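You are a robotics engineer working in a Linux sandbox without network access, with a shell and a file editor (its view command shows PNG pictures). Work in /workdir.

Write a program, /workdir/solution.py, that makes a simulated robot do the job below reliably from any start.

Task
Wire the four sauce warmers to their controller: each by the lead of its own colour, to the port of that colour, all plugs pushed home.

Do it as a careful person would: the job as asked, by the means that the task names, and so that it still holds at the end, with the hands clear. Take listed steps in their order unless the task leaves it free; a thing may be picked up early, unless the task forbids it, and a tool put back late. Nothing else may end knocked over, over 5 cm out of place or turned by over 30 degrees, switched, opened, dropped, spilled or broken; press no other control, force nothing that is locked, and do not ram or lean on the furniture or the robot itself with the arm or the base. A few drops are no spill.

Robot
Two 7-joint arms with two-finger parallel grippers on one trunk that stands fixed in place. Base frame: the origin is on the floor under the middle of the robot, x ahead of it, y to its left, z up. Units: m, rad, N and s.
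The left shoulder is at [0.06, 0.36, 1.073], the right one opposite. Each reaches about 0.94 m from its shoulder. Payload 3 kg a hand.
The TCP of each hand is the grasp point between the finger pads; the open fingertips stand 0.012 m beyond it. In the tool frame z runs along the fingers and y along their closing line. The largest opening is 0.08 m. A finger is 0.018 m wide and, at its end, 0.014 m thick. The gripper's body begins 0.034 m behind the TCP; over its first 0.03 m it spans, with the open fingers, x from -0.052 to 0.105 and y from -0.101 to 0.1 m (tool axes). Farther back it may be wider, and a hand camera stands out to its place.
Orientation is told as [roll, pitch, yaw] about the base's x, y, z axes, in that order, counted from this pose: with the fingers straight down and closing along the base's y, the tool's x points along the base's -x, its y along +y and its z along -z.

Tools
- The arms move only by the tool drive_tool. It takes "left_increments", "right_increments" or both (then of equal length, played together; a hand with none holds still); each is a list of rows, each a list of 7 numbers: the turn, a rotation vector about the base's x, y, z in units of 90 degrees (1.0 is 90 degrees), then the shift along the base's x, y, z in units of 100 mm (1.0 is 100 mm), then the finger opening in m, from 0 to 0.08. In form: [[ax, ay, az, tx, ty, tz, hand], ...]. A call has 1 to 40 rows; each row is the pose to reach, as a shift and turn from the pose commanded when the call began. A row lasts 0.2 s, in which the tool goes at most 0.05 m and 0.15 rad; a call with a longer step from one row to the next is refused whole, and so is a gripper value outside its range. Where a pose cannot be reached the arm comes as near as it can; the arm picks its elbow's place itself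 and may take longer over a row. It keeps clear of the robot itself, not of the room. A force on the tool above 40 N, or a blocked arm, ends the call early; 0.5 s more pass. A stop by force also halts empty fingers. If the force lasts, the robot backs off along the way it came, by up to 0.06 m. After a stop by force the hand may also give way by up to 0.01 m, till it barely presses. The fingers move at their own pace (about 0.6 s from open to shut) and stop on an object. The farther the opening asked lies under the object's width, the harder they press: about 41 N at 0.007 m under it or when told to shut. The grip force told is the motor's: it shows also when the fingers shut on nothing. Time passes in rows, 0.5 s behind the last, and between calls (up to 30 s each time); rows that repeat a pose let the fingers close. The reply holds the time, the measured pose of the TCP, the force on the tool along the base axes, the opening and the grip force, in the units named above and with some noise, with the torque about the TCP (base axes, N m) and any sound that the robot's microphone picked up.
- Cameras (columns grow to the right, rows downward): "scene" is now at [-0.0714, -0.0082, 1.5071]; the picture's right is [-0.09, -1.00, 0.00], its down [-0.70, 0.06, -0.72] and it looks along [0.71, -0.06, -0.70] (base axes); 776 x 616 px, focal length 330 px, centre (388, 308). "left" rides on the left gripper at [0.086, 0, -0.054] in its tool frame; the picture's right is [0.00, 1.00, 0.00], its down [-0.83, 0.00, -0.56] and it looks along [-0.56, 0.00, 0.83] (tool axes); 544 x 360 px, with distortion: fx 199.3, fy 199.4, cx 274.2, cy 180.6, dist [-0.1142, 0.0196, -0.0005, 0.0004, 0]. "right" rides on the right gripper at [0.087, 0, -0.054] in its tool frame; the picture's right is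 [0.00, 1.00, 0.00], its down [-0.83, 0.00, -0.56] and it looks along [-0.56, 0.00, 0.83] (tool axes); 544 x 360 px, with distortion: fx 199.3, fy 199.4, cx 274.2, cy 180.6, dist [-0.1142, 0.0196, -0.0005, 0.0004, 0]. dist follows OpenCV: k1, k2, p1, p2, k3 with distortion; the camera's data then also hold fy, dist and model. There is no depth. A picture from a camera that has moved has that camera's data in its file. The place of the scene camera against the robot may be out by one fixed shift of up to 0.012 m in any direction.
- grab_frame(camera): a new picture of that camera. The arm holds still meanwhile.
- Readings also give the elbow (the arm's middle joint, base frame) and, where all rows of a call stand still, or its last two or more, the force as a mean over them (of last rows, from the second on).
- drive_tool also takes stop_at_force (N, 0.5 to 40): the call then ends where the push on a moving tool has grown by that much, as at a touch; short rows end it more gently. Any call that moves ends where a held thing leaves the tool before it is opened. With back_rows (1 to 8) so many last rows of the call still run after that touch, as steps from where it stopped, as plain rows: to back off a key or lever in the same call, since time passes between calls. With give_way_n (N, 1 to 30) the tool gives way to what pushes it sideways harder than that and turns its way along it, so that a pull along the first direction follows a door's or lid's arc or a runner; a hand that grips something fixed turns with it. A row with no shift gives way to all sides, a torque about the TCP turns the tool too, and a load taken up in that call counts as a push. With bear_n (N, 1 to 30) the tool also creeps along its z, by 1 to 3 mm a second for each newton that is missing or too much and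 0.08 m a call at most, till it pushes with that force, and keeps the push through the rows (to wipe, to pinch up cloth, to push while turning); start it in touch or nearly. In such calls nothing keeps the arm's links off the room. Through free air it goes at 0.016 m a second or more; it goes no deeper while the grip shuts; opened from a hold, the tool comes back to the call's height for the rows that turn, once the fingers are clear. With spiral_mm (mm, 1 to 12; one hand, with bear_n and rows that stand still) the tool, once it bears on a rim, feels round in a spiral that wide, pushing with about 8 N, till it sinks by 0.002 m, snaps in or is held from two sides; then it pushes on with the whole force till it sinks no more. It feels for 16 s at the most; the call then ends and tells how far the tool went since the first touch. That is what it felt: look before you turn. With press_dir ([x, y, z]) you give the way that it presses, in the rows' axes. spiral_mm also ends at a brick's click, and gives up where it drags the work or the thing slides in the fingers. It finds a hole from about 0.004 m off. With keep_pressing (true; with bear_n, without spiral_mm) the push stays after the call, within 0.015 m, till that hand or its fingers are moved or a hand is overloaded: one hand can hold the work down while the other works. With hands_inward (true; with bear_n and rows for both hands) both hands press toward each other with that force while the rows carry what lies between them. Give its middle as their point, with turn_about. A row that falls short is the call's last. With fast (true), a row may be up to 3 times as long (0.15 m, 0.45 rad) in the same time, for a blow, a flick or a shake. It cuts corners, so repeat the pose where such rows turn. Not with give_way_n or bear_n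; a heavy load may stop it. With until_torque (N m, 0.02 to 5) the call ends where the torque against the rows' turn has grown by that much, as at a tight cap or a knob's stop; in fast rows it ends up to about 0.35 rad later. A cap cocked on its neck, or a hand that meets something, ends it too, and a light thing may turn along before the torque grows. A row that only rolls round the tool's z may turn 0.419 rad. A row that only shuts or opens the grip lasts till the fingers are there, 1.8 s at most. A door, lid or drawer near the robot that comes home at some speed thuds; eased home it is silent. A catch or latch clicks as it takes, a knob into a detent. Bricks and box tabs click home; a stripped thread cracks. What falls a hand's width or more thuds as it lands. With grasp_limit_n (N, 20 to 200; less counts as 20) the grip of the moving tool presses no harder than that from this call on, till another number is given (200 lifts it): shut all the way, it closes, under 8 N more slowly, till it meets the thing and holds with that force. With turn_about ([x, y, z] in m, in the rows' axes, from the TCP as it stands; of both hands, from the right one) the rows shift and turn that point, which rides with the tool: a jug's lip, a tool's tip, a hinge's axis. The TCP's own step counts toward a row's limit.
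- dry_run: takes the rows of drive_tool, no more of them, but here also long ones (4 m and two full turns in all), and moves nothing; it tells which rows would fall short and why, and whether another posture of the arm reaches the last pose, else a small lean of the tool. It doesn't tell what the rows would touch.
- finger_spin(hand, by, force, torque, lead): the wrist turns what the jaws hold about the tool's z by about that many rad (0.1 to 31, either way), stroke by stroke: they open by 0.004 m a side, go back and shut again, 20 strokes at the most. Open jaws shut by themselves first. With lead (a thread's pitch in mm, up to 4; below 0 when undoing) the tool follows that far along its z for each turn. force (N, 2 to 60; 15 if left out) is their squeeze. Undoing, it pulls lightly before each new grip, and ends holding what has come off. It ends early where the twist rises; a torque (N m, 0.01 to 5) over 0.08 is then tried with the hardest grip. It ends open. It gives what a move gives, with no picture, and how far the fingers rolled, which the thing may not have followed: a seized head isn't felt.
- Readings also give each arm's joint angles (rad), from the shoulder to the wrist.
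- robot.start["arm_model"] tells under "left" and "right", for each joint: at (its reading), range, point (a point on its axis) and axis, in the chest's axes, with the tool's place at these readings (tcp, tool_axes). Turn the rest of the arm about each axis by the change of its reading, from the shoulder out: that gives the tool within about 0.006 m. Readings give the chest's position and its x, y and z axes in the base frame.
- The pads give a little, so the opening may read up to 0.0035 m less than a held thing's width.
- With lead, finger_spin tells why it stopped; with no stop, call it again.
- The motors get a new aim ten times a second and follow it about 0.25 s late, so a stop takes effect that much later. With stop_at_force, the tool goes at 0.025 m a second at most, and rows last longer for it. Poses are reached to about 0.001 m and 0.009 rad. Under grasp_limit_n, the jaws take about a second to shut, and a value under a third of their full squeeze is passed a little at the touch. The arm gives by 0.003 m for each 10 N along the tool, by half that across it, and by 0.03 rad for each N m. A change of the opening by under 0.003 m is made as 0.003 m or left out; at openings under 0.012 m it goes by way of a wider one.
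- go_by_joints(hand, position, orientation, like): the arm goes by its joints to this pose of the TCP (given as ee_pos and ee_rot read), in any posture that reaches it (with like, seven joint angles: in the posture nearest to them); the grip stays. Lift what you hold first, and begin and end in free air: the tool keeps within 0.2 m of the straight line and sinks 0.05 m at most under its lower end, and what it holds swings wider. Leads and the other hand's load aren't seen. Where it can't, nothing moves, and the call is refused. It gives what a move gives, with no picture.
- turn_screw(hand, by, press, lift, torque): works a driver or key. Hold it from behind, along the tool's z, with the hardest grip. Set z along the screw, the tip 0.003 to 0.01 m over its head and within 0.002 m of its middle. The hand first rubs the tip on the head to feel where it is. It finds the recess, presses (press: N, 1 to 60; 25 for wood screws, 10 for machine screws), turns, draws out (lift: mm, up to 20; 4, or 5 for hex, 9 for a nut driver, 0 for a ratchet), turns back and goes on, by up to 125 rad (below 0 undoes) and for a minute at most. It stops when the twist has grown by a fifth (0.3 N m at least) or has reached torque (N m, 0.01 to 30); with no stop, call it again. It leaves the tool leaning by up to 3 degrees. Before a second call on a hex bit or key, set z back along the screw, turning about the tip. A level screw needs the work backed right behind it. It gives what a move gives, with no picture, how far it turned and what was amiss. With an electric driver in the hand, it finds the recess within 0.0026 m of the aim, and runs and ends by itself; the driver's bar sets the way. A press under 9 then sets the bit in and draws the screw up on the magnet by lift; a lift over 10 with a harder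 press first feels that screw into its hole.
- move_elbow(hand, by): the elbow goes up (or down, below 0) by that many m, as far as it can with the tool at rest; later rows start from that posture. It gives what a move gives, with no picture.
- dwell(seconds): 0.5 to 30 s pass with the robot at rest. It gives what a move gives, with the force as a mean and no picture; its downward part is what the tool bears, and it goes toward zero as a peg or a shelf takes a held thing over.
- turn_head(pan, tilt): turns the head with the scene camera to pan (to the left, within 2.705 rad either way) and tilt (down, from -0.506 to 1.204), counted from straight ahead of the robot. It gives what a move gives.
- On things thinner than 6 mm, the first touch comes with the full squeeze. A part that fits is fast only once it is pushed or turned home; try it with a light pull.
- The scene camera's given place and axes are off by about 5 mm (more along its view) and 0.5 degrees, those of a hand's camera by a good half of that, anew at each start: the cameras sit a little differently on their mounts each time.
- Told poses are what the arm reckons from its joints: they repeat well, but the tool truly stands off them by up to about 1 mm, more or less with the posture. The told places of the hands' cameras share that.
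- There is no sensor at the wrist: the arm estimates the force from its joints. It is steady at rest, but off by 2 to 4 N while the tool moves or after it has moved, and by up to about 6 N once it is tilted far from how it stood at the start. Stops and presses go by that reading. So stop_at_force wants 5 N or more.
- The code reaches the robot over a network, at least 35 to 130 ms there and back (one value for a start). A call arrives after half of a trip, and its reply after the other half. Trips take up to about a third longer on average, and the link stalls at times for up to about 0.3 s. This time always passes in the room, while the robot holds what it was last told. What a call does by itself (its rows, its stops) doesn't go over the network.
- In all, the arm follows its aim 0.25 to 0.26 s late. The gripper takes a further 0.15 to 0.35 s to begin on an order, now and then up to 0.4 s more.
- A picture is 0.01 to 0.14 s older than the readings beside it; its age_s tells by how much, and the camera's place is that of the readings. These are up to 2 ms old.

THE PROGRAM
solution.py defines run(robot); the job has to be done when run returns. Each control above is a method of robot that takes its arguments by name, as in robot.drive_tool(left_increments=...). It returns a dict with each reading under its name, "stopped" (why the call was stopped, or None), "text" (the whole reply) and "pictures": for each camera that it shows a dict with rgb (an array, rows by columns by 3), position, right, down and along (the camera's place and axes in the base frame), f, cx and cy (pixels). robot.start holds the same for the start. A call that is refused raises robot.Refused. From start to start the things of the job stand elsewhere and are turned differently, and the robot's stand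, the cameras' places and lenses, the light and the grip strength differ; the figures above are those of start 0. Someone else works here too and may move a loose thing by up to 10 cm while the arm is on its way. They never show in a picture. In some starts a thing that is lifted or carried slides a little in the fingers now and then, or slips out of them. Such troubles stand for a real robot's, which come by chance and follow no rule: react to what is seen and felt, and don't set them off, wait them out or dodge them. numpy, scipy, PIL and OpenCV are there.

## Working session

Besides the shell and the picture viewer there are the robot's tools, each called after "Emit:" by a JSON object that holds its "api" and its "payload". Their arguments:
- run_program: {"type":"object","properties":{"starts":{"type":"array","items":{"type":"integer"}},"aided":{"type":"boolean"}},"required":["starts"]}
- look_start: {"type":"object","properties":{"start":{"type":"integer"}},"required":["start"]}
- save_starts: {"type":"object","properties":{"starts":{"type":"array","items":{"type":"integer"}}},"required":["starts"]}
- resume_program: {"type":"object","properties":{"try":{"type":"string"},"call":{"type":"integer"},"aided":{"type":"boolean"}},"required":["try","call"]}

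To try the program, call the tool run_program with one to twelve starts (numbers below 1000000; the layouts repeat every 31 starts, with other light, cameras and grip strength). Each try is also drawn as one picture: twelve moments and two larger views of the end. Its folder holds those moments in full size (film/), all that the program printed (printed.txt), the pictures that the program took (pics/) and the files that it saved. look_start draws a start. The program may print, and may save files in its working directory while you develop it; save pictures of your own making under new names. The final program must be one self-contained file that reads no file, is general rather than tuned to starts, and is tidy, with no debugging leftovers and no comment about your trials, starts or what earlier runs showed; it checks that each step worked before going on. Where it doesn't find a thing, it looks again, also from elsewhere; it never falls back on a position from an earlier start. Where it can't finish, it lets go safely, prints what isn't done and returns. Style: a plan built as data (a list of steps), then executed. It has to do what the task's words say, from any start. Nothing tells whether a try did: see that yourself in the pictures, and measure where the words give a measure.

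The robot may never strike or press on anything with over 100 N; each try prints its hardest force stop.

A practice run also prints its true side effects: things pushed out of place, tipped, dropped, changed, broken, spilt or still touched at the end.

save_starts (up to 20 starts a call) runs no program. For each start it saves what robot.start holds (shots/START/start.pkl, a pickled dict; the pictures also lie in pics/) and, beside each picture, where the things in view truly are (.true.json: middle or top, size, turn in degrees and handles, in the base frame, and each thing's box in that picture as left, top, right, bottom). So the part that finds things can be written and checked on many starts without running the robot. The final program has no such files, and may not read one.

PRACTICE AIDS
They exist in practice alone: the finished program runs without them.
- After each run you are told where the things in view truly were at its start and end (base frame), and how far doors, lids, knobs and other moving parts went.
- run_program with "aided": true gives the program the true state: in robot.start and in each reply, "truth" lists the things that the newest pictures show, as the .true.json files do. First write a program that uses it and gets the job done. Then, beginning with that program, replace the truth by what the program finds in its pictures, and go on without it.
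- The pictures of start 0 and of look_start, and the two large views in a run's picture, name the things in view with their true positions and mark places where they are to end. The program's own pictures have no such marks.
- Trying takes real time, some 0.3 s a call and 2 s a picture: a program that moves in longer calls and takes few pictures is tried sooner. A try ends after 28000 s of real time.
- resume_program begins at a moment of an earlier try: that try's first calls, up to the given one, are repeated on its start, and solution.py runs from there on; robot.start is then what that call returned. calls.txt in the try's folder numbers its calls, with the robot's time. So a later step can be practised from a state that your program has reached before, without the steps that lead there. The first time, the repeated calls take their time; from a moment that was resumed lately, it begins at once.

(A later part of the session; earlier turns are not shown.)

Emit:
{"api": "run_program", "payload": {"starts": [0,1,3,5,7,10,13,17,20,23,28,29], "aided": true}}

```text
start 0: the program ran to its end; ended at 62 s after 69 calls; force stops 0; side effects: none; picture: runs/009_start0/film.png
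truly, at the start (base frame, m): red lead middle [0.65, -0.385, 0.742]; red plug middle [0.612, -0.239, 0.746], turned -68.0 degrees; red plug middle [0.655, -0.234, 0.746], turned 11.0 degrees; yellow lead middle [0.64, 0.295, 0.742]; yellow plug middle [0.623, 0.145, 0.747], turned -90.0 degrees; yellow plug middle [0.665, 0.146, 0.746], turned 74.0 degrees; green lead middle [0.717, -0.239, 0.742]; green plug middle [0.628, -0.117, 0.746], turned -128.0 degrees; green plug middle [0.667, -0.097, 0.746], turned 28.0 degrees; blue lead middle [0.612, 0.151, 0.742]; blue plug middle [0.668, 0.011, 0.746], turned 163.0 degrees; blue plug middle [0.706, 0.033, 0.746], turned 130.0 degrees; gravy warmer middle [0.851, 0.295, 0.808], turned -84.0 degrees; curry warmer middle [0.86, 0.14, 0.808], turned -90.0 degrees
truly, at the end (base frame, m): red lead middle [0.65, -0.385, 0.742]; red plug middle [0.612, -0.239, 0.746], turned -68.0 degrees; red plug middle [0.655, -0.234, 0.746], turned 11.0 degrees; yellow lead middle [0.64, 0.295, 0.742]; yellow plug middle [0.623, 0.145, 0.747], turned -90.0 degrees; yellow plug middle [0.665, 0.146, 0.746], turned 74.0 degrees; green lead middle [0.717, -0.239, 0.742]; green plug middle [0.628, -0.117, 0.746], turned -128.0 degrees; green plug middle [0.667, -0.097, 0.746], turned 28.0 degrees; blue lead middle [0.612, 0.151, 0.742]; blue plug middle [0.668, 0.011, 0.746], turned 163.0 degrees; blue plug middle [0.706, 0.033, 0.746], turned 130.0 degrees; gravy warmer middle [0.851, 0.295, 0.808], turned -84.0 degrees
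0.5827972888946533 {'stopped': None, 'text': 'left hand would fall short: row 3 (row 3: joint 7 at its end (1 is at the shoulder); short by 0.172 m and 0.0 rad; no clear posture reaches the last pose from here)', 'left hand would fall short': 'row 3 (row 3: joint 7 at its end (1 is at the shoulder); short by 0.172 m and 0.0 rad; no clear posture reaches the last pose from here)', 'truth': [{'name': 'red lead', 'centre': [0.65, -0.385, 0.742], 'corners': [[0.614, -0.261, 0.746], [0.648, -0.495, 0.742], [0.678, -0.492, 0.742], [0.658, -0.256, 0.746]], 'top_z': 0.746}, {'name': 'red plug', 'centre': [0.612, -0.239, 0.746], 'size': [0.013, 0.013, 0.048], 'yaw': -68.0, 'tilt': 90, 'foot_top_z': [0.74, 0.753]}, {'name': 'red plug', 'centre': [0.655, -0.234, 0.746], 'size': [0.013, 0.013, 0.048], 'yaw': 11.0, 'tilt': 90, 'foot_top_z': [0.74, 0.753]}, {'name': 'yellow lead', 'centre': [0.64, 0.295, 0.742], 'corners': [[0.623, 0.408, 0.742], [0.623, 0.167, 0.747], [0.664, 0.167, 0.746], [0.652, 0.411, 0.742]], 'top_z': 0.747}, {'name': 'yellow plug', 'centre': [0.623, 0.145, 0.747], 'size': [0.013, 0.013, 0.048], 'yaw': -90.0, 'tilt': 89, 'foot_top_z': [0.74, 0.754]}, {'name': 'yellow plug', 'centre': [0.665, 0.146, 0.746], 'size': [0.013, 0.013, 0.048], 'yaw': 74.0, 'tilt': 90, 'foot_top_z': [0.74, 0.753]}, {'name': 'green lead', 'centre': [0.717, -0.239, 0.742], 'corners': [[0.638, -0.137, 0.746], [0.749, -0.343, 0.742], [0.782, -0.329, 0.742], [0.677, -0.116, 0.746]], 'top_z': 0.746}, {'name': 'green plug', 'centre': [0.628, -0.117, 0.746], 'size': [0.013, 0.013, 0.048], 'yaw': -128.0, 'tilt': 90, 'foot_top_z': [0.74, 0.753]}, {'name': 'green plug', 'centre': [0.667, -0.097, 0.746], 'size': [0.013, 0.013, 0.048], 'yaw': 28.0, 'tilt': 90, 'foot_top_z': [0.74, 0.753]}, {'name':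 'blue lead', 'centre': [0.612, 0.151, 0.742], 'corners': [[0.545, 0.24, 0.742], [0.657, 0.029, 0.746], [0.695, 0.052, 0.746], [0.575, 0.254, 0.742]], 'top_z': 0.746}, {'name': 'blue plug', 'centre': [0.668, 0.011, 0.746], 'size': [0.013, 0.013, 0.048], 'yaw': 163.0, 'tilt': 90, 'foot_top_z': [0.74, 0.753]}, {'name': 'blue plug', 'centre': [0.706, 0.033, 0.746], 'size': [0.013, 0.013, 0.048], 'yaw': 130.0, 'tilt': 90, 'foot_top_z': [0.74, 0.753]}, {'name': 'gravy warmer', 'centre': [0.851, 0.295, 0.808], 'size': [0.115, 0.13, 0.136], 'yaw': -84.0, 'tilt': 0, 'foot_top_z': [0.74, 0.876]}], 'pictures': {}}

start 1: the program ran to its end; ended at 66 s after 76 calls; force stops 0; side effects: none; picture: runs/009_start1/film.png
truly, at the start (base frame, m): red lead middle [0.583, -0.134, 0.742]; red plug middle [0.557, 0.015, 0.746], turned -73.0 degrees; red plug middle [0.601, 0.016, 0.746], turned 6.0 degrees; yellow lead middle [0.555, 0.298, 0.743]; yellow plug middle [0.541, 0.145, 0.746], turned 118.0 degrees; yellow plug middle [0.584, 0.152, 0.746], turned -115.0 degrees; green lead middle [0.786, -0.21, 0.742]; green plug middle [0.679, -0.104, 0.746], turned -42.0 degrees; green plug middle [0.714, -0.078, 0.746], turned -141.0 degrees; blue lead middle [0.62, 0.242, 0.743]; blue plug middle [0.634, 0.095, 0.746], turned -3.0 degrees; blue plug middle [0.677, 0.1, 0.746], turned 25.0 degrees; gravy warmer middle [0.782, 0.329, 0.808], turned -85.0 degrees; curry warmer middle [0.81, 0.19, 0.808], turned -90.0 degrees; warmer controller middle [0.827, 0.004, 0.771], turned -85.0 degrees; pesto warmer middle [0.899, -0.186, 0.808], turned -101.0 degrees
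truly, at the end (base frame, m): red lead middle [0.583, -0.134, 0.742]; red plug middle [0.557, 0.015, 0.746], turned -73.0 degrees; red plug middle [0.601, 0.016, 0.746], turned 6.0 degrees; yellow lead middle [0.555, 0.298, 0.743]; yellow plug middle [0.541, 0.145, 0.746], turned 118.0 degrees; yellow plug middle [0.584, 0.152, 0.746], turned -115.0 degrees; green lead middle [0.786, -0.21, 0.742]; green plug middle [0.679, -0.104, 0.746], turned -42.0 degrees; green plug middle [0.714, -0.078, 0.746], turned -141.0 degrees; blue lead middle [0.62, 0.242, 0.743]; blue plug middle [0.634, 0.095, 0.746], turned -3.0 degrees; blue plug middle [0.677, 0.1, 0.746], turned 25.0 degrees; gravy warmer middle [0.782, 0.329, 0.808], turned -85.0 degrees; curry warmer middle [0.81, 0.19, 0.808], turned -90.0 degrees; cream warmer middle [0.9, -0.366, 0.808], turned -118.0 degrees
pose from here)', 'left hand would fall short': 'row 3 (row 3: joint 2, 7 at its end (1 is at the shoulder); short by 0.167 m and 0.0 rad; no clear posture reaches the last pose from here)', 'truth': [{'name': 'red lead', 'centre': [0.583, -0.134, 0.742], 'corners': [[0.558, -0.007, 0.746], [0.571, -0.243, 0.742], [0.602, -0.243, 0.742], [0.602, -0.006, 0.746]], 'top_z': 0.746}, {'name': 'red plug', 'centre': [0.557, 0.015, 0.746], 'size': [0.013, 0.013, 0.048], 'yaw': -73.0, 'tilt': 90, 'foot_top_z': [0.74, 0.753]}, {'name': 'red plug', 'centre': [0.601, 0.016, 0.746], 'size': [0.013, 0.013, 0.048], 'yaw': 6.0, 'tilt': 90, 'foot_top_z': [0.74, 0.753]}, {'name': 'yellow lead', 'centre': [0.555, 0.298, 0.743], 'corners': [[0.531, 0.408, 0.742], [0.54, 0.167, 0.746], [0.584, 0.174, 0.746], [0.563, 0.412, 0.742]], 'top_z': 0.746}, {'name': 'yellow plug', 'centre': [0.541, 0.145, 0.746], 'size': [0.013, 0.013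, 0.048], 'yaw': 118.0, 'tilt': 90, 'foot_top_z': [0.74, 0.753]}, {'name': 'yellow plug', 'centre': [0.584, 0.152, 0.746], 'size': [0.013, 0.013, 0.048], 'yaw': -115.0, 'tilt': 90, 'foot_top_z': [0.74, 0.753]}, {'name': 'green lead', 'centre': [0.786, -0.21, 0.742], 'corners': [[0.692, -0.122, 0.746], [0.834, -0.308, 0.742], [0.865, -0.288, 0.742], [0.727, -0.095, 0.746]], 'top_z': 0.746}, {'name': 'green plug', 'centre': [0.679, -0.104, 0.746], 'size': [0.013, 0.013, 0.048], 'yaw': -42.0, 'tilt': 90, 'foot_top_z': [0.74, 0.753]}, {'name': 'green plug', 'centre': [0.714, -0.078, 0.746], 'size': [0.013, 0.013, 0.048], 'yaw': -141.0, 'tilt': 90, 'foot_top_z': [0.74, 0.753]}, {'name': 'blue lead', 'centre': [0.62, 0.242, 0.743], 'corners': [[0.582, 0.346, 0.746], [0.629, 0.116, 0.746], [0.671, 0.121, 0.746], [0.613, 0.353, 0.744]], 'top_z': 0.746}, {'name': 'blue plug', 'centre': [0.634, 0.095, 0.746], 'size': [0.013, 0.013, 0.048], 'yaw': -3.0, 'tilt': 90, 'foot_top_z': [0.74, 0.753]}, {'name': 'blue plug', 'centre': [0.677, 0.1, 0.746], 'size': [0.013, 0.013, 0.048], 'yaw': 25.0, 'tilt': 90, 'foot_top_z': [0.74, 0.753]}, {'name': 'gravy warmer', 'centre': [0.782, 0.329, 0.808], 'size': [0.115, 0.13, 0.136], 'yaw': -85.0, 'tilt': 0, 'foot_top_z': [0.74, 0.876]}, {'name': 'curry warmer', 'centre': [0.81, 0.19, 0.808], 'size': [0.115, 0.13, 0.136], 'yaw': -90.0, 'tilt': 0, 'foot_top_z': [0.74, 0.876]}, {'name': 'cream warmer', 'centre': [0.9, -0.366, 0.808], 'size': [0.115, 0.13, 0.136], 'yaw': -118.0, 'tilt': 0, 'foot_top_z': [0.74, 0.876]}], 'pictures': {}}

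start 3: the program ran to its end; ended at 67 s after 76 calls; force stops 0; side effects: none; picture: runs/009_start3/film.png
truly, at the start (base frame, m): red lead middle [0.58, -0.224, 0.742]; red plug middle [0.576, -0.073, 0.746], turned -18.0 degrees; red plug middle [0.62, -0.079, 0.746], turned -3.0 degrees; yellow lead middle [0.529, 0.227, 0.717]; yellow plug middle [0.591, 0.095, 0.747], turned -57.0 degrees; yellow plug middle [0.627, 0.122, 0.746], turned -110.0 degrees; green lead middle [0.695, -0.243, 0.742]; green plug middle [0.675, -0.094, 0.746], turned -156.0 degrees; green plug middle [0.719, -0.094, 0.746], turned -1.0 degrees; blue lead middle [0.69, 0.144, 0.742]; blue plug middle [0.624, 0.008, 0.746], turned 124.0 degrees; blue plug middle [0.666, -0.005, 0.746], turned -4.0 degrees; pesto warmer middle [0.847, -0.235, 0.808], turned -84.0 degrees; curry warmer middle [0.86, 0.141, 0.808], turned -87.0 degrees; cream warmer middle [0.857, -0.379, 0.808], turned -86.0 degrees; gravy warmer middle [0.852, 0.284, 0.808], turned -91.0 degrees
truly, at the end (base frame, m): red lead middle [0.58, -0.224, 0.742]; red plug middle [0.576, -0.073, 0.746], turned -18.0 degrees; red plug middle [0.62, -0.079, 0.746], turned -3.0 degrees; yellow lead middle [0.529, 0.227, 0.717]; yellow plug middle [0.591, 0.095, 0.747], turned -57.0 degrees; yellow plug middle [0.627, 0.122, 0.746], turned -110.0 degrees; green lead middle [0.695, -0.243, 0.742]; green plug middle [0.675, -0.094, 0.746], turned -156.0 degrees; green plug middle [0.719, -0.094, 0.746], turned -1.0 degrees; blue lead middle [0.69, 0.144, 0.742]; blue plug middle [0.624, 0.008, 0.746], turned 124.0 degrees; blue plug middle [0.666, -0.005, 0.746], turned -4.0 degrees; cream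 warmer middle [0.857, -0.379, 0.808], turned -86.0 degrees; gravy warmer middle [0.852, 0.284, 0.808], turned -91.0 degrees; pesto warmer middle [0.847, -0.235, 0.808], turned -84.0 degrees
pose from here)', 'left hand would fall short': 'row 3 (row 3: joint 7 at its end (1 is at the shoulder); short by 0.171 m and 0.0 rad; no clear posture reaches the last pose from here)', 'truth': [{'name': 'red lead', 'centre': [0.58, -0.224, 0.742], 'corners': [[0.552, -0.33, 0.742], [0.583, -0.335, 0.742], [0.617, -0.1, 0.746], [0.573, -0.095, 0.746]], 'top_z': 0.746}, {'name': 'red plug', 'centre': [0.576, -0.073, 0.746], 'size': [0.013, 0.013, 0.048], 'yaw': -18.0, 'tilt': 90, 'foot_top_z': [0.74, 0.753]}, {'name': 'red plug', 'centre': [0.62, -0.079, 0.746], 'size': [0.013, 0.013, 0.048], 'yaw': -3.0, 'tilt': 90, 'foot_top_z': [0.74, 0.753]}, {'name': 'yellow lead', 'centre': [0.529, 0.227, 0.717], 'corners': [[0.465, 0.296, 0.666], [0.579, 0.113, 0.747], [0.614, 0.139, 0.746], [0.49, 0.322, 0.669]], 'top_z': 0.747}, {'name': 'yellow plug', 'centre': [0.591, 0.095, 0.747], 'size': [0.013, 0.013, 0.048], 'yaw': -57.0, 'tilt': 89, 'foot_top_z': [0.74, 0.753]}, {'name': 'yellow plug', 'centre': [0.627, 0.122, 0.746], 'size': [0.013, 0.013, 0.048], 'yaw': -110.0, 'tilt': 90, 'foot_top_z': [0.74, 0.753]}, {'name': 'green lead', 'centre': [0.695, -0.243, 0.742], 'corners': [[0.675, -0.115, 0.746], [0.673, -0.35, 0.742], [0.71, -0.353, 0.742], [0.719, -0.116, 0.746]], 'top_z': 0.746}, {'name': 'green plug', 'centre': [0.675, -0.094, 0.746], 'size': [0.013, 0.013, 0.048], 'yaw': -156.0, 'tilt': 90, 'foot_top_z': [0.74, 0.753]}, {'name': 'green plug', 'centre': [0.719, -0.094, 0.746], 'size': [0.013, 0.013, 0.048], 'yaw': -1.0, 'tilt': 90, 'foot_top_z': [0.74, 0.753]}, {'name': 'blue lead',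 'centre': [0.69, 0.144, 0.742], 'corners': [[0.631, 0.029, 0.746], [0.673, 0.015, 0.746], [0.743, 0.24, 0.742], [0.713, 0.253, 0.742]], 'top_z': 0.746}, {'name': 'blue plug', 'centre': [0.624, 0.008, 0.746], 'size': [0.013, 0.013, 0.048], 'yaw': 124.0, 'tilt': 90, 'foot_top_z': [0.74, 0.753]}, {'name': 'blue plug', 'centre': [0.666, -0.005, 0.746], 'size': [0.013, 0.013, 0.048], 'yaw': -4.0, 'tilt': 90, 'foot_top_z': [0.74, 0.753]}, {'name': 'cream warmer', 'centre': [0.857, -0.379, 0.808], 'size': [0.115, 0.13, 0.136], 'yaw': -86.0, 'tilt': 0, 'foot_top_z': [0.74, 0.876]}, {'name': 'gravy warmer', 'centre': [0.852, 0.284, 0.808], 'size': [0.115, 0.13, 0.136], 'yaw': -91.0, 'tilt': 0, 'foot_top_z': [0.74, 0.876]}, {'name': 'pesto warmer', 'centre': [0.847, -0.235, 0.808], 'size': [0.115, 0.13, 0.136], 'yaw': -84.0, 'tilt': 0, 'foot_top_z': [0.74, 0.876]}], 'pictures': {}}

start 5: the program ran to its end; ended at 64 s after 76 calls; force stops 0; side effects: none; picture: runs/009_start5/film.png
truly, at the start (base frame, m): red lead middle [0.599, -0.232, 0.743]; red plug middle [0.594, -0.072, 0.746], turned 36.0 degrees; red plug middle [0.623, -0.095, 0.746], turned 9.0 degrees; yellow lead middle [0.641, 0.227, 0.742]; yellow plug middle [0.695, 0.085, 0.746], turned 121.0 degrees; yellow plug middle [0.733, 0.108, 0.746], turned -174.0 degrees; green lead middle [0.662, -0.169, 0.743]; green plug middle [0.671, -0.02, 0.746], turned -177.0 degrees; green plug middle [0.715, -0.027, 0.746], turned 129.0 degrees; blue lead middle [0.668, 0.318, 0.743]; blue plug middle [0.67, 0.16, 0.748], turned 1.0 degrees; blue plug middle [0.725, 0.183, 0.746], turned -97.0 degrees; pesto warmer middle [0.829, -0.082, 0.808], turned -88.0 degrees; cream warmer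 middle [0.869, -0.267, 0.808], turned -107.0 degrees; curry warmer middle [0.837, 0.284, 0.808], turned -83.0 degrees
truly, at the end (base frame, m): red lead middle [0.599, -0.232, 0.743]; red plug middle [0.594, -0.072, 0.746], turned 36.0 degrees; red plug middle [0.623, -0.095, 0.746], turned 9.0 degrees; yellow lead middle [0.641, 0.227, 0.742]; yellow plug middle [0.695, 0.085, 0.746], turned 121.0 degrees; yellow plug middle [0.733, 0.108, 0.746], turned -174.0 degrees; green lead middle [0.662, -0.169, 0.743]; green plug middle [0.671, -0.02, 0.746], turned -177.0 degrees; green plug middle [0.715, -0.027, 0.746], turned 129.0 degrees; blue lead middle [0.668, 0.318, 0.743]; blue plug middle [0.67, 0.16, 0.748], turned 1.0 degrees; blue plug middle [0.725, 0.183, 0.746], turned -97.0 degrees; curry warmer middle [0.837, 0.284, 0.808], turned -83.0 degrees; gravy warmer middle [0.86, 0.435, 0.808], turned -90.0 degrees; cream warmer middle [0.869, -0.267, 0.808], turned -107.0 degrees
t pose from here)', 'left hand would fall short': 'row 3 (row 3: joint 7 at its end (1 is at the shoulder); short by 0.171 m and 0.0 rad; no clear posture reaches the last pose from here)', 'truth': [{'name': 'red lead', 'centre': [0.599, -0.232, 0.743], 'corners': [[0.569, -0.337, 0.742], [0.6, -0.34, 0.744], [0.622, -0.117, 0.746], [0.593, -0.094, 0.746]], 'top_z': 0.747}, {'name': 'red plug', 'centre': [0.594, -0.072, 0.746], 'size': [0.013, 0.013, 0.048], 'yaw': 36.0, 'tilt': 90, 'foot_top_z': [0.74, 0.753]}, {'name': 'red plug', 'centre': [0.623, -0.095, 0.746], 'size': [0.013, 0.013, 0.048], 'yaw': 9.0, 'tilt': 90, 'foot_top_z': [0.74, 0.753]}, {'name': 'yellow lead', 'centre': [0.641, 0.227, 0.742], 'corners': [[0.571, 0.318, 0.742], [0.684, 0.104, 0.746], [0.724, 0.128, 0.746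], [0.595, 0.334, 0.742]], 'top_z': 0.746}, {'name': 'yellow plug', 'centre': [0.695, 0.085, 0.746], 'size': [0.013, 0.013, 0.048], 'yaw': 121.0, 'tilt': 90, 'foot_top_z': [0.74, 0.753]}, {'name': 'yellow plug', 'centre': [0.733, 0.108, 0.746], 'size': [0.013, 0.013, 0.048], 'yaw': -174.0, 'tilt': 90, 'foot_top_z': [0.74, 0.753]}, {'name': 'green lead', 'centre': [0.662, -0.169, 0.743], 'corners': [[0.619, -0.27, 0.743], [0.655, -0.279, 0.742], [0.711, -0.048, 0.746], [0.667, -0.041, 0.746]], 'top_z': 0.747}, {'name': 'green plug', 'centre': [0.671, -0.02, 0.746], 'size': [0.013, 0.013, 0.048], 'yaw': -177.0, 'tilt': 90, 'foot_top_z': [0.74, 0.753]}, {'name': 'green plug', 'centre': [0.715, -0.027, 0.746], 'size': [0.013, 0.013, 0.048], 'yaw': 129.0, 'tilt': 90, 'foot_top_z': [0.74, 0.753]}, {'name': 'blue lead', 'centre': [0.668, 0.318, 0.743], 'corners': [[0.629, 0.423, 0.742], [0.668, 0.182, 0.748], [0.719, 0.204, 0.746], [0.659, 0.43, 0.742]], 'top_z': 0.748}, {'name': 'blue plug', 'centre': [0.67, 0.16, 0.748], 'size': [0.013, 0.013, 0.048], 'yaw': 1.0, 'tilt': 89, 'foot_top_z': [0.74, 0.757]}, {'name': 'blue plug', 'centre': [0.725, 0.183, 0.746], 'size': [0.013, 0.013, 0.048], 'yaw': -97.0, 'tilt': 90, 'foot_top_z': [0.74, 0.753]}, {'name': 'curry warmer', 'centre': [0.837, 0.284, 0.808], 'size': [0.115, 0.13, 0.136], 'yaw': -83.0, 'tilt': 0, 'foot_top_z': [0.74, 0.876]}, {'name': 'gravy warmer', 'centre': [0.86, 0.435, 0.808], 'size': [0.115, 0.13, 0.136], 'yaw': -90.0, 'tilt': 0, 'foot_top_z': [0.74, 0.876]}, {'name': 'cream warmer', 'centre': [0.869, -0.267, 0.808], 'size': [0.115, 0.13, 0.136], 'yaw': -107.0, 'tilt': 0, 'foot_top_z': [0.74, 0.876]}], 'pictures': {}}

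start 7: the program ran to its end; ended at 69 s after 76 calls; force stops 0; side effects: none; picture: runs/009_start7/film.png
truly, at the start (base frame, m): red lead middle [0.617, -0.242, 0.743]; red plug middle [0.558, -0.101, 0.746], turned 27.0 degrees; red plug middle [0.595, -0.096, 0.746], turned 54.0 degrees; yellow lead middle [0.504, 0.264, 0.739]; yellow plug middle [0.547, 0.119, 0.746], turned -134.0 degrees; yellow plug middle [0.587, 0.138, 0.746], turned -155.0 degrees; green lead middle [0.65, -0.158, 0.743]; green plug middle [0.624, -0.012, 0.746], turned 175.0 degrees; green plug middle [0.667, -0.006, 0.746], turned 88.0 degrees; blue lead middle [0.688, 0.35, 0.742]; blue plug middle [0.678, 0.2, 0.746], turned 113.0 degrees; blue plug middle [0.722, 0.203, 0.746], turned 78.0 degrees; pesto warmer middle [0.791, -0.138, 0.808], turned -91.0 degrees; gravy warmer middle [0.773, 0.39, 0.808], turned -85.0 degrees; curry warmer middle [0.827, 0.232, 0.808], turned -89.0 degrees; cream warmer middle [0.816, -0.275, 0.808], turned -96.0 degrees
truly, at the end (base frame, m): red lead middle [0.617, -0.242, 0.743]; red plug middle [0.558, -0.101, 0.746], turned 27.0 degrees; red plug middle [0.595, -0.096, 0.746], turned 54.0 degrees; yellow lead middle [0.504, 0.264, 0.739]; yellow plug middle [0.547, 0.119, 0.746], turned -134.0 degrees; yellow plug middle [0.587, 0.138, 0.746], turned -155.0 degrees; green lead middle [0.65, -0.158, 0.743]; green plug middle [0.624, -0.012, 0.746], turned 175.0 degrees; green plug middle [0.667, -0.006, 0.746], turned 88.0 degrees; blue lead middle [0.688, 0.35, 0.742]; blue plug middle [0.678, 0.2, 0.746], turned 113.0 degrees; blue plug middle [0.722, 0.203, 0.746], turned 78.0 degrees; gravy warmer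 middle [0.773, 0.39, 0.808], turned -85.0 degrees; cream warmer middle [0.816, -0.275, 0.808], turned -96.0 degrees; curry warmer middle [0.827, 0.232, 0.808], turned -89.0 degrees; pesto warmer middle [0.791, -0.138, 0.808], turned -91.0 degrees
ear posture reaches the last pose from here)', 'truth': [{'name': 'red lead', 'centre': [0.617, -0.242, 0.743], 'corners': [[0.563, -0.122, 0.746], [0.627, -0.35, 0.742], [0.66, -0.342, 0.743], [0.603, -0.117, 0.746]], 'top_z': 0.746}, {'name': 'red plug', 'centre': [0.558, -0.101, 0.746], 'size': [0.013, 0.013, 0.048], 'yaw': 27.0, 'tilt': 90, 'foot_top_z': [0.74, 0.753]}, {'name': 'red plug', 'centre': [0.595, -0.096, 0.746], 'size': [0.013, 0.013, 0.048], 'yaw': 54.0, 'tilt': 90, 'foot_top_z': [0.74, 0.753]}, {'name': 'yellow lead', 'centre': [0.504, 0.264, 0.739], 'corners': [[0.445, 0.36, 0.725], [0.537, 0.139, 0.746], [0.577, 0.157, 0.746], [0.469, 0.375, 0.732]], 'top_z': 0.746}, {'name': 'yellow plug', 'centre': [0.547, 0.119, 0.746], 'size': [0.013, 0.013, 0.048], 'yaw': -134.0, 'tilt': 90, 'foot_top_z': [0.74, 0.753]}, {'name': 'yellow plug', 'centre': [0.587, 0.138, 0.746], 'size': [0.013, 0.013, 0.048], 'yaw': -155.0, 'tilt': 90, 'foot_top_z': [0.74, 0.753]}, {'name': 'green lead', 'centre': [0.65, -0.158, 0.743], 'corners': [[0.626, -0.033, 0.746], [0.635, -0.267, 0.742], [0.668, -0.268, 0.742], [0.667, -0.027, 0.746]], 'top_z': 0.746}, {'name': 'green plug', 'centre': [0.624, -0.012, 0.746], 'size': [0.013, 0.013, 0.048], 'yaw': 175.0, 'tilt': 90, 'foot_top_z': [0.74, 0.753]}, {'name': 'green plug', 'centre': [0.667, -0.006, 0.746], 'size': [0.013, 0.013, 0.048], 'yaw': 88.0, 'tilt': 90, 'foot_top_z': [0.74, 0.753]}, {'name': 'blue lead', 'centre': [0.688, 0.35, 0.742], 'corners': [[0.668, 0.46, 0.742], [0.676, 0.221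, 0.746], [0.72, 0.225, 0.746], [0.701, 0.459, 0.742]], 'top_z': 0.746}, {'name': 'blue plug', 'centre': [0.678, 0.2, 0.746], 'size': [0.013, 0.013, 0.048], 'yaw': 113.0, 'tilt': 90, 'foot_top_z': [0.74, 0.753]}, {'name': 'blue plug', 'centre': [0.722, 0.203, 0.746], 'size': [0.013, 0.013, 0.048], 'yaw': 78.0, 'tilt': 90, 'foot_top_z': [0.74, 0.753]}, {'name': 'gravy warmer', 'centre': [0.773, 0.39, 0.808], 'size': [0.115, 0.13, 0.136], 'yaw': -85.0, 'tilt': 0, 'foot_top_z': [0.74, 0.877]}, {'name': 'cream warmer', 'centre': [0.816, -0.275, 0.808], 'size': [0.115, 0.13, 0.136], 'yaw': -96.0, 'tilt': 0, 'foot_top_z': [0.74, 0.876]}, {'name': 'curry warmer', 'centre': [0.827, 0.232, 0.808], 'size': [0.115, 0.13, 0.136], 'yaw': -89.0, 'tilt': 0, 'foot_top_z': [0.74, 0.876]}, {'name': 'pesto warmer', 'centre': [0.791, -0.138, 0.808], 'size': [0.115, 0.13, 0.136], 'yaw': -91.0, 'tilt': 0, 'foot_top_z': [0.74, 0.876]}], 'pictures': {}}

start 10: the program ran to its end; ended at 71 s after 76 calls; force stops 0; side effects: none; picture: runs/009_start10/film.png
truly, at the start (base frame, m): red lead middle [0.641, -0.267, 0.742]; red plug middle [0.622, -0.118, 0.746], turned -76.0 degrees; red plug middle [0.666, -0.119, 0.746], turned 3.0 degrees; yellow lead middle [0.705, 0.184, 0.743]; yellow plug middle [0.603, 0.073, 0.746], turned -132.0 degrees; yellow plug middle [0.639, 0.049, 0.746], turned -124.0 degrees; green lead middle [0.689, -0.373, 0.742]; green plug middle [0.681, -0.222, 0.746], turned -161.0 degrees; green plug middle [0.725, -0.227, 0.746], turned -6.0 degrees; blue lead middle [0.734, 0.114, 0.743]; blue plug middle [0.691, -0.027, 0.746], turned 168.0 degrees; blue plug middle [0.724, -0.036, 0.746], turned 149.0 degrees; curry warmer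 middle [0.877, 0.082, 0.808], turned -90.0 degrees; gravy warmer middle [0.866, 0.238, 0.808], turned -93.0 degrees; warmer controller middle [0.831, -0.102, 0.771], turned -91.0 degrees
truly, at the end (base frame, m): red lead middle [0.641, -0.267, 0.742]; red plug middle [0.622, -0.118, 0.746], turned -76.0 degrees; red plug middle [0.666, -0.119, 0.746], turned 3.0 degrees; yellow lead middle [0.705, 0.184, 0.743]; yellow plug middle [0.603, 0.073, 0.746], turned -132.0 degrees; yellow plug middle [0.639, 0.049, 0.746], turned -124.0 degrees; green lead middle [0.689, -0.373, 0.742]; green plug middle [0.681, -0.222, 0.746], turned -161.0 degrees; green plug middle [0.725, -0.227, 0.746], turned -6.0 degrees; blue lead middle [0.734, 0.114, 0.743]; blue plug middle [0.691, -0.027, 0.746], turned 168.0 degrees; blue plug middle [0.724, -0.036, 0.746], turned 149.0 degrees; cream warmer middle [0.828, -0.457, 0.808], turned -103.0 degrees; pesto warmer middle [0.856, -0.282, 0.808], turned -85.0 degrees; gravy warmer middle [0.866, 0.238, 0.808], turned -93.0 degrees
re)', 'left hand would fall short': 'row 3 (row 3: joint 7 at its end (1 is at the shoulder); short by 0.171 m and 0.0 rad; no clear posture reaches the last pose from here)', 'truth': [{'name': 'red lead', 'centre': [0.641, -0.267, 0.742], 'corners': [[0.622, -0.139, 0.746], [0.624, -0.376, 0.742], [0.655, -0.377, 0.742], [0.666, -0.14, 0.746]], 'top_z': 0.746}, {'name': 'red plug', 'centre': [0.622, -0.118, 0.746], 'size': [0.013, 0.013, 0.048], 'yaw': -76.0, 'tilt': 90, 'foot_top_z': [0.74, 0.753]}, {'name': 'red plug', 'centre': [0.666, -0.119, 0.746], 'size': [0.013, 0.013, 0.048], 'yaw': 3.0, 'tilt': 90, 'foot_top_z': [0.74, 0.753]}, {'name': 'yellow lead', 'centre': [0.705, 0.184, 0.743], 'corners':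 [[0.615, 0.09, 0.746], [0.651, 0.067, 0.746], [0.78, 0.274, 0.742], [0.754, 0.287, 0.742]], 'top_z': 0.746}, {'name': 'yellow plug', 'centre': [0.603, 0.073, 0.746], 'size': [0.013, 0.013, 0.048], 'yaw': -132.0, 'tilt': 90, 'foot_top_z': [0.74, 0.753]}, {'name': 'yellow plug', 'centre': [0.639, 0.049, 0.746], 'size': [0.013, 0.013, 0.048], 'yaw': -124.0, 'tilt': 90, 'foot_top_z': [0.74, 0.753]}, {'name': 'green lead', 'centre': [0.689, -0.373, 0.742], 'corners': [[0.658, -0.478, 0.742], [0.695, -0.484, 0.742], [0.723, -0.248, 0.746], [0.679, -0.244, 0.746]], 'top_z': 0.746}, {'name': 'green plug', 'centre': [0.681, -0.222, 0.746], 'size': [0.013, 0.013, 0.048], 'yaw': -161.0, 'tilt': 90, 'foot_top_z': [0.74, 0.753]}, {'name': 'green plug', 'centre': [0.725, -0.227, 0.746], 'size': [0.013, 0.013, 0.048], 'yaw': -6.0, 'tilt': 90, 'foot_top_z': [0.74, 0.753]}, {'name': 'blue lead', 'centre': [0.734, 0.114, 0.743], 'corners': [[0.699, -0.007, 0.746], [0.728, -0.015, 0.746], [0.765, 0.221, 0.746], [0.737, 0.227, 0.745]], 'top_z': 0.746}, {'name': 'blue plug', 'centre': [0.691, -0.027, 0.746], 'size': [0.013, 0.013, 0.048], 'yaw': 168.0, 'tilt': 90, 'foot_top_z': [0.74, 0.753]}, {'name': 'blue plug', 'centre': [0.724, -0.036, 0.746], 'size': [0.013, 0.013, 0.048], 'yaw': 149.0, 'tilt': 90, 'foot_top_z': [0.74, 0.753]}, {'name': 'cream warmer', 'centre': [0.828, -0.457, 0.808], 'size': [0.115, 0.13, 0.136], 'yaw': -103.0, 'tilt': 0, 'foot_top_z': [0.74, 0.876]}, {'name': 'pesto warmer', 'centre': [0.856, -0.282, 0.808], 'size': [0.115, 0.13, 0.136], 'yaw': -85.0, 'tilt': 0, 'foot_top_z': [0.74, 0.876]}, {'name': 'gravy warmer', 'centre': [0.866, 0.238, 0.808], 'size': [0.115, 0.13, 0.136], 'yaw': -93.0, 'tilt': 0, 'foot_top_z': [0.74, 0.876]}], 'pictures': {}}

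start 13: the program ran to its end; ended at 71 s after 76 calls; force stops 2, the hardest at 122 N; side effects: none; picture: runs/009_start13/film.png
truly, at the start (base frame, m): red lead middle [0.587, -0.099, 0.742]; red plug middle [0.615, 0.049, 0.746], turned -94.0 degrees; red plug middle [0.656, 0.034, 0.746], turned -15.0 degrees; yellow lead middle [0.591, 0.294, 0.742]; yellow plug middle [0.531, 0.155, 0.746], turned 166.0 degrees; yellow plug middle [0.573, 0.144, 0.746], turned -50.0 degrees; green lead middle [0.669, -0.218, 0.742]; green plug middle [0.639, -0.07, 0.746], turned -152.0 degrees; green plug middle [0.683, -0.067, 0.746], turned 3.0 degrees; blue lead middle [0.707, 0.313, 0.742]; blue plug middle [0.632, 0.181, 0.746], turned 171.0 degrees; blue plug middle [0.673, 0.166, 0.746], turned -50.0 degrees; pesto warmer middle [0.792, -0.146, 0.808], turned -86.0 degrees; cream warmer middle [0.815, -0.312, 0.808], turned -121.0 degrees; warmer controller middle [0.791, 0.04, 0.771], turned -95.0 degrees
truly, at the end (base frame, m): red lead middle [0.587, -0.099, 0.742]; red plug middle [0.615, 0.049, 0.746], turned -94.0 degrees; red plug middle [0.656, 0.034, 0.746], turned -15.0 degrees; yellow lead middle [0.591, 0.294, 0.742]; yellow plug middle [0.531, 0.155, 0.746], turned 166.0 degrees; yellow plug middle [0.573, 0.144, 0.746], turned -50.0 degrees; green lead middle [0.669, -0.218, 0.742]; green plug middle [0.639, -0.07, 0.746], turned -152.0 degrees; green plug middle [0.683, -0.067, 0.746], turned 3.0 degrees; blue lead middle [0.707, 0.313, 0.742]; blue plug middle [0.632, 0.181, 0.746], turned 171.0 degrees; blue plug middle [0.673, 0.166, 0.746], turned -50.0 degrees; cream warmer middle [0.815, -0.312, 0.808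], turned -121.0 degrees; gravy warmer middle [0.866, 0.398, 0.808], turned -68.0 degrees; pesto warmer middle [0.793, -0.146, 0.808], turned -86.0 degrees; curry warmer middle [0.865, 0.235, 0.808], turned -79.0 degrees
osture reaches the last pose from here)', 'truth': [{'name': 'red lead', 'centre': [0.587, -0.099, 0.742], 'corners': [[0.537, -0.197, 0.742], [0.566, -0.208, 0.742], [0.649, 0.014, 0.746], [0.608, 0.028, 0.746]], 'top_z': 0.746}, {'name': 'red plug', 'centre': [0.615, 0.049, 0.746], 'size': [0.013, 0.013, 0.048], 'yaw': -94.0, 'tilt': 90, 'foot_top_z': [0.74, 0.753]}, {'name': 'red plug', 'centre': [0.656, 0.034, 0.746], 'size': [0.013, 0.013, 0.048], 'yaw': -15.0, 'tilt': 90, 'foot_top_z': [0.74, 0.753]}, {'name': 'yellow lead', 'centre': [0.591, 0.294, 0.742], 'corners': [[0.537, 0.176, 0.746], [0.579, 0.165, 0.746], [0.636, 0.402, 0.742], [0.604, 0.404, 0.742]], 'top_z': 0.746}, {'name': 'yellow plug', 'centre': [0.531, 0.155, 0.746], 'size': [0.013, 0.013, 0.048], 'yaw': 166.0, 'tilt': 90, 'foot_top_z': [0.74, 0.753]}, {'name': 'yellow plug', 'centre': [0.573, 0.144, 0.746], 'size': [0.013, 0.013, 0.048], 'yaw': -50.0, 'tilt': 90, 'foot_top_z': [0.74, 0.753]}, {'name': 'green lead', 'centre': [0.669, -0.218, 0.742], 'corners': [[0.64, -0.092, 0.746], [0.654, -0.326, 0.742], [0.691, -0.326, 0.742], [0.684, -0.089, 0.746]], 'top_z': 0.746}, {'name': 'green plug', 'centre': [0.639, -0.07, 0.746], 'size': [0.013, 0.013, 0.048], 'yaw': -152.0, 'tilt': 90, 'foot_top_z': [0.74, 0.753]}, {'name': 'green plug', 'centre': [0.683, -0.067, 0.746], 'size': [0.013, 0.013, 0.048], 'yaw': 3.0, 'tilt': 90, 'foot_top_z': [0.74, 0.753]}, {'name': 'blue lead', 'centre': [0.707, 0.313, 0.742], 'corners': [[0.64, 0.202, 0.746], [0.681, 0.186, 0.746], [0.765, 0.406, 0.742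], [0.735, 0.421, 0.742]], 'top_z': 0.746}, {'name': 'blue plug', 'centre': [0.632, 0.181, 0.746], 'size': [0.013, 0.013, 0.048], 'yaw': 171.0, 'tilt': 90, 'foot_top_z': [0.74, 0.753]}, {'name': 'blue plug', 'centre': [0.673, 0.166, 0.746], 'size': [0.013, 0.013, 0.048], 'yaw': -50.0, 'tilt': 90, 'foot_top_z': [0.74, 0.753]}, {'name': 'cream warmer', 'centre': [0.815, -0.312, 0.808], 'size': [0.115, 0.13, 0.136], 'yaw': -121.0, 'tilt': 0, 'foot_top_z': [0.74, 0.876]}, {'name': 'gravy warmer', 'centre': [0.866, 0.398, 0.808], 'size': [0.115, 0.13, 0.136], 'yaw': -68.0, 'tilt': 0, 'foot_top_z': [0.74, 0.876]}, {'name': 'pesto warmer', 'centre': [0.793, -0.146, 0.808], 'size': [0.115, 0.13, 0.136], 'yaw': -86.0, 'tilt': 0, 'foot_top_z': [0.74, 0.876]}, {'name': 'curry warmer', 'centre': [0.865, 0.235, 0.808], 'size': [0.115, 0.13, 0.136], 'yaw': -79.0, 'tilt': 0, 'foot_top_z': [0.74, 0.876]}], 'pictures': {}}

start 17: the program ran to its end; ended at 68 s after 76 calls; force stops 0; side effects: none; picture: runs/009_start17/film.png
truly, at the start (base frame, m): red lead middle [0.571, -0.223, 0.743]; red plug middle [0.537, -0.076, 0.746], turned 141.0 degrees; red plug middle [0.581, -0.073, 0.746], turned -178.0 degrees; yellow lead middle [0.673, 0.256, 0.742]; yellow plug middle [0.655, 0.106, 0.746], turned -177.0 degrees; yellow plug middle [0.699, 0.107, 0.746], turned -33.0 degrees; green lead middle [0.638, -0.28, 0.743]; green plug middle [0.667, -0.133, 0.746], turned -122.0 degrees; green plug middle [0.71, -0.145, 0.746], turned -36.0 degrees; blue lead middle [0.758, 0.083, 0.742]; blue plug middle [0.667, -0.037, 0.746], turned -64.0 degrees; blue plug middle [0.706, -0.058, 0.746], turned -87.0 degrees; curry warmer middle [0.792, 0.133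, 0.809], turned -84.0 degrees; pesto warmer middle [0.822, -0.244, 0.808], turned -94.0 degrees; gravy warmer middle [0.812, 0.284, 0.808], turned -80.0 degrees; cream warmer middle [0.851, -0.409, 0.808], turned -111.0 degrees
truly, at the end (base frame, m): red lead middle [0.571, -0.223, 0.743]; red plug middle [0.537, -0.076, 0.746], turned 141.0 degrees; red plug middle [0.581, -0.073, 0.746], turned -178.0 degrees; yellow lead middle [0.673, 0.256, 0.742]; yellow plug middle [0.655, 0.106, 0.746], turned -177.0 degrees; yellow plug middle [0.699, 0.107, 0.746], turned -33.0 degrees; green lead middle [0.638, -0.28, 0.743]; green plug middle [0.667, -0.133, 0.746], turned -122.0 degrees; green plug middle [0.71, -0.145, 0.746], turned -36.0 degrees; blue lead middle [0.758, 0.083, 0.742]; blue plug middle [0.667, -0.037, 0.746], turned -64.0 degrees; blue plug middle [0.706, -0.058, 0.746], turned -87.0 degrees; gravy warmer middle [0.812, 0.284, 0.808], turned -80.0 degrees; cream warmer middle [0.851, -0.409, 0.808], turned -111.0 degrees; pesto warmer middle [0.824, -0.243, 0.808], turned -94.0 degrees; curry warmer middle [0.792, 0.133, 0.809], turned -84.0 degrees
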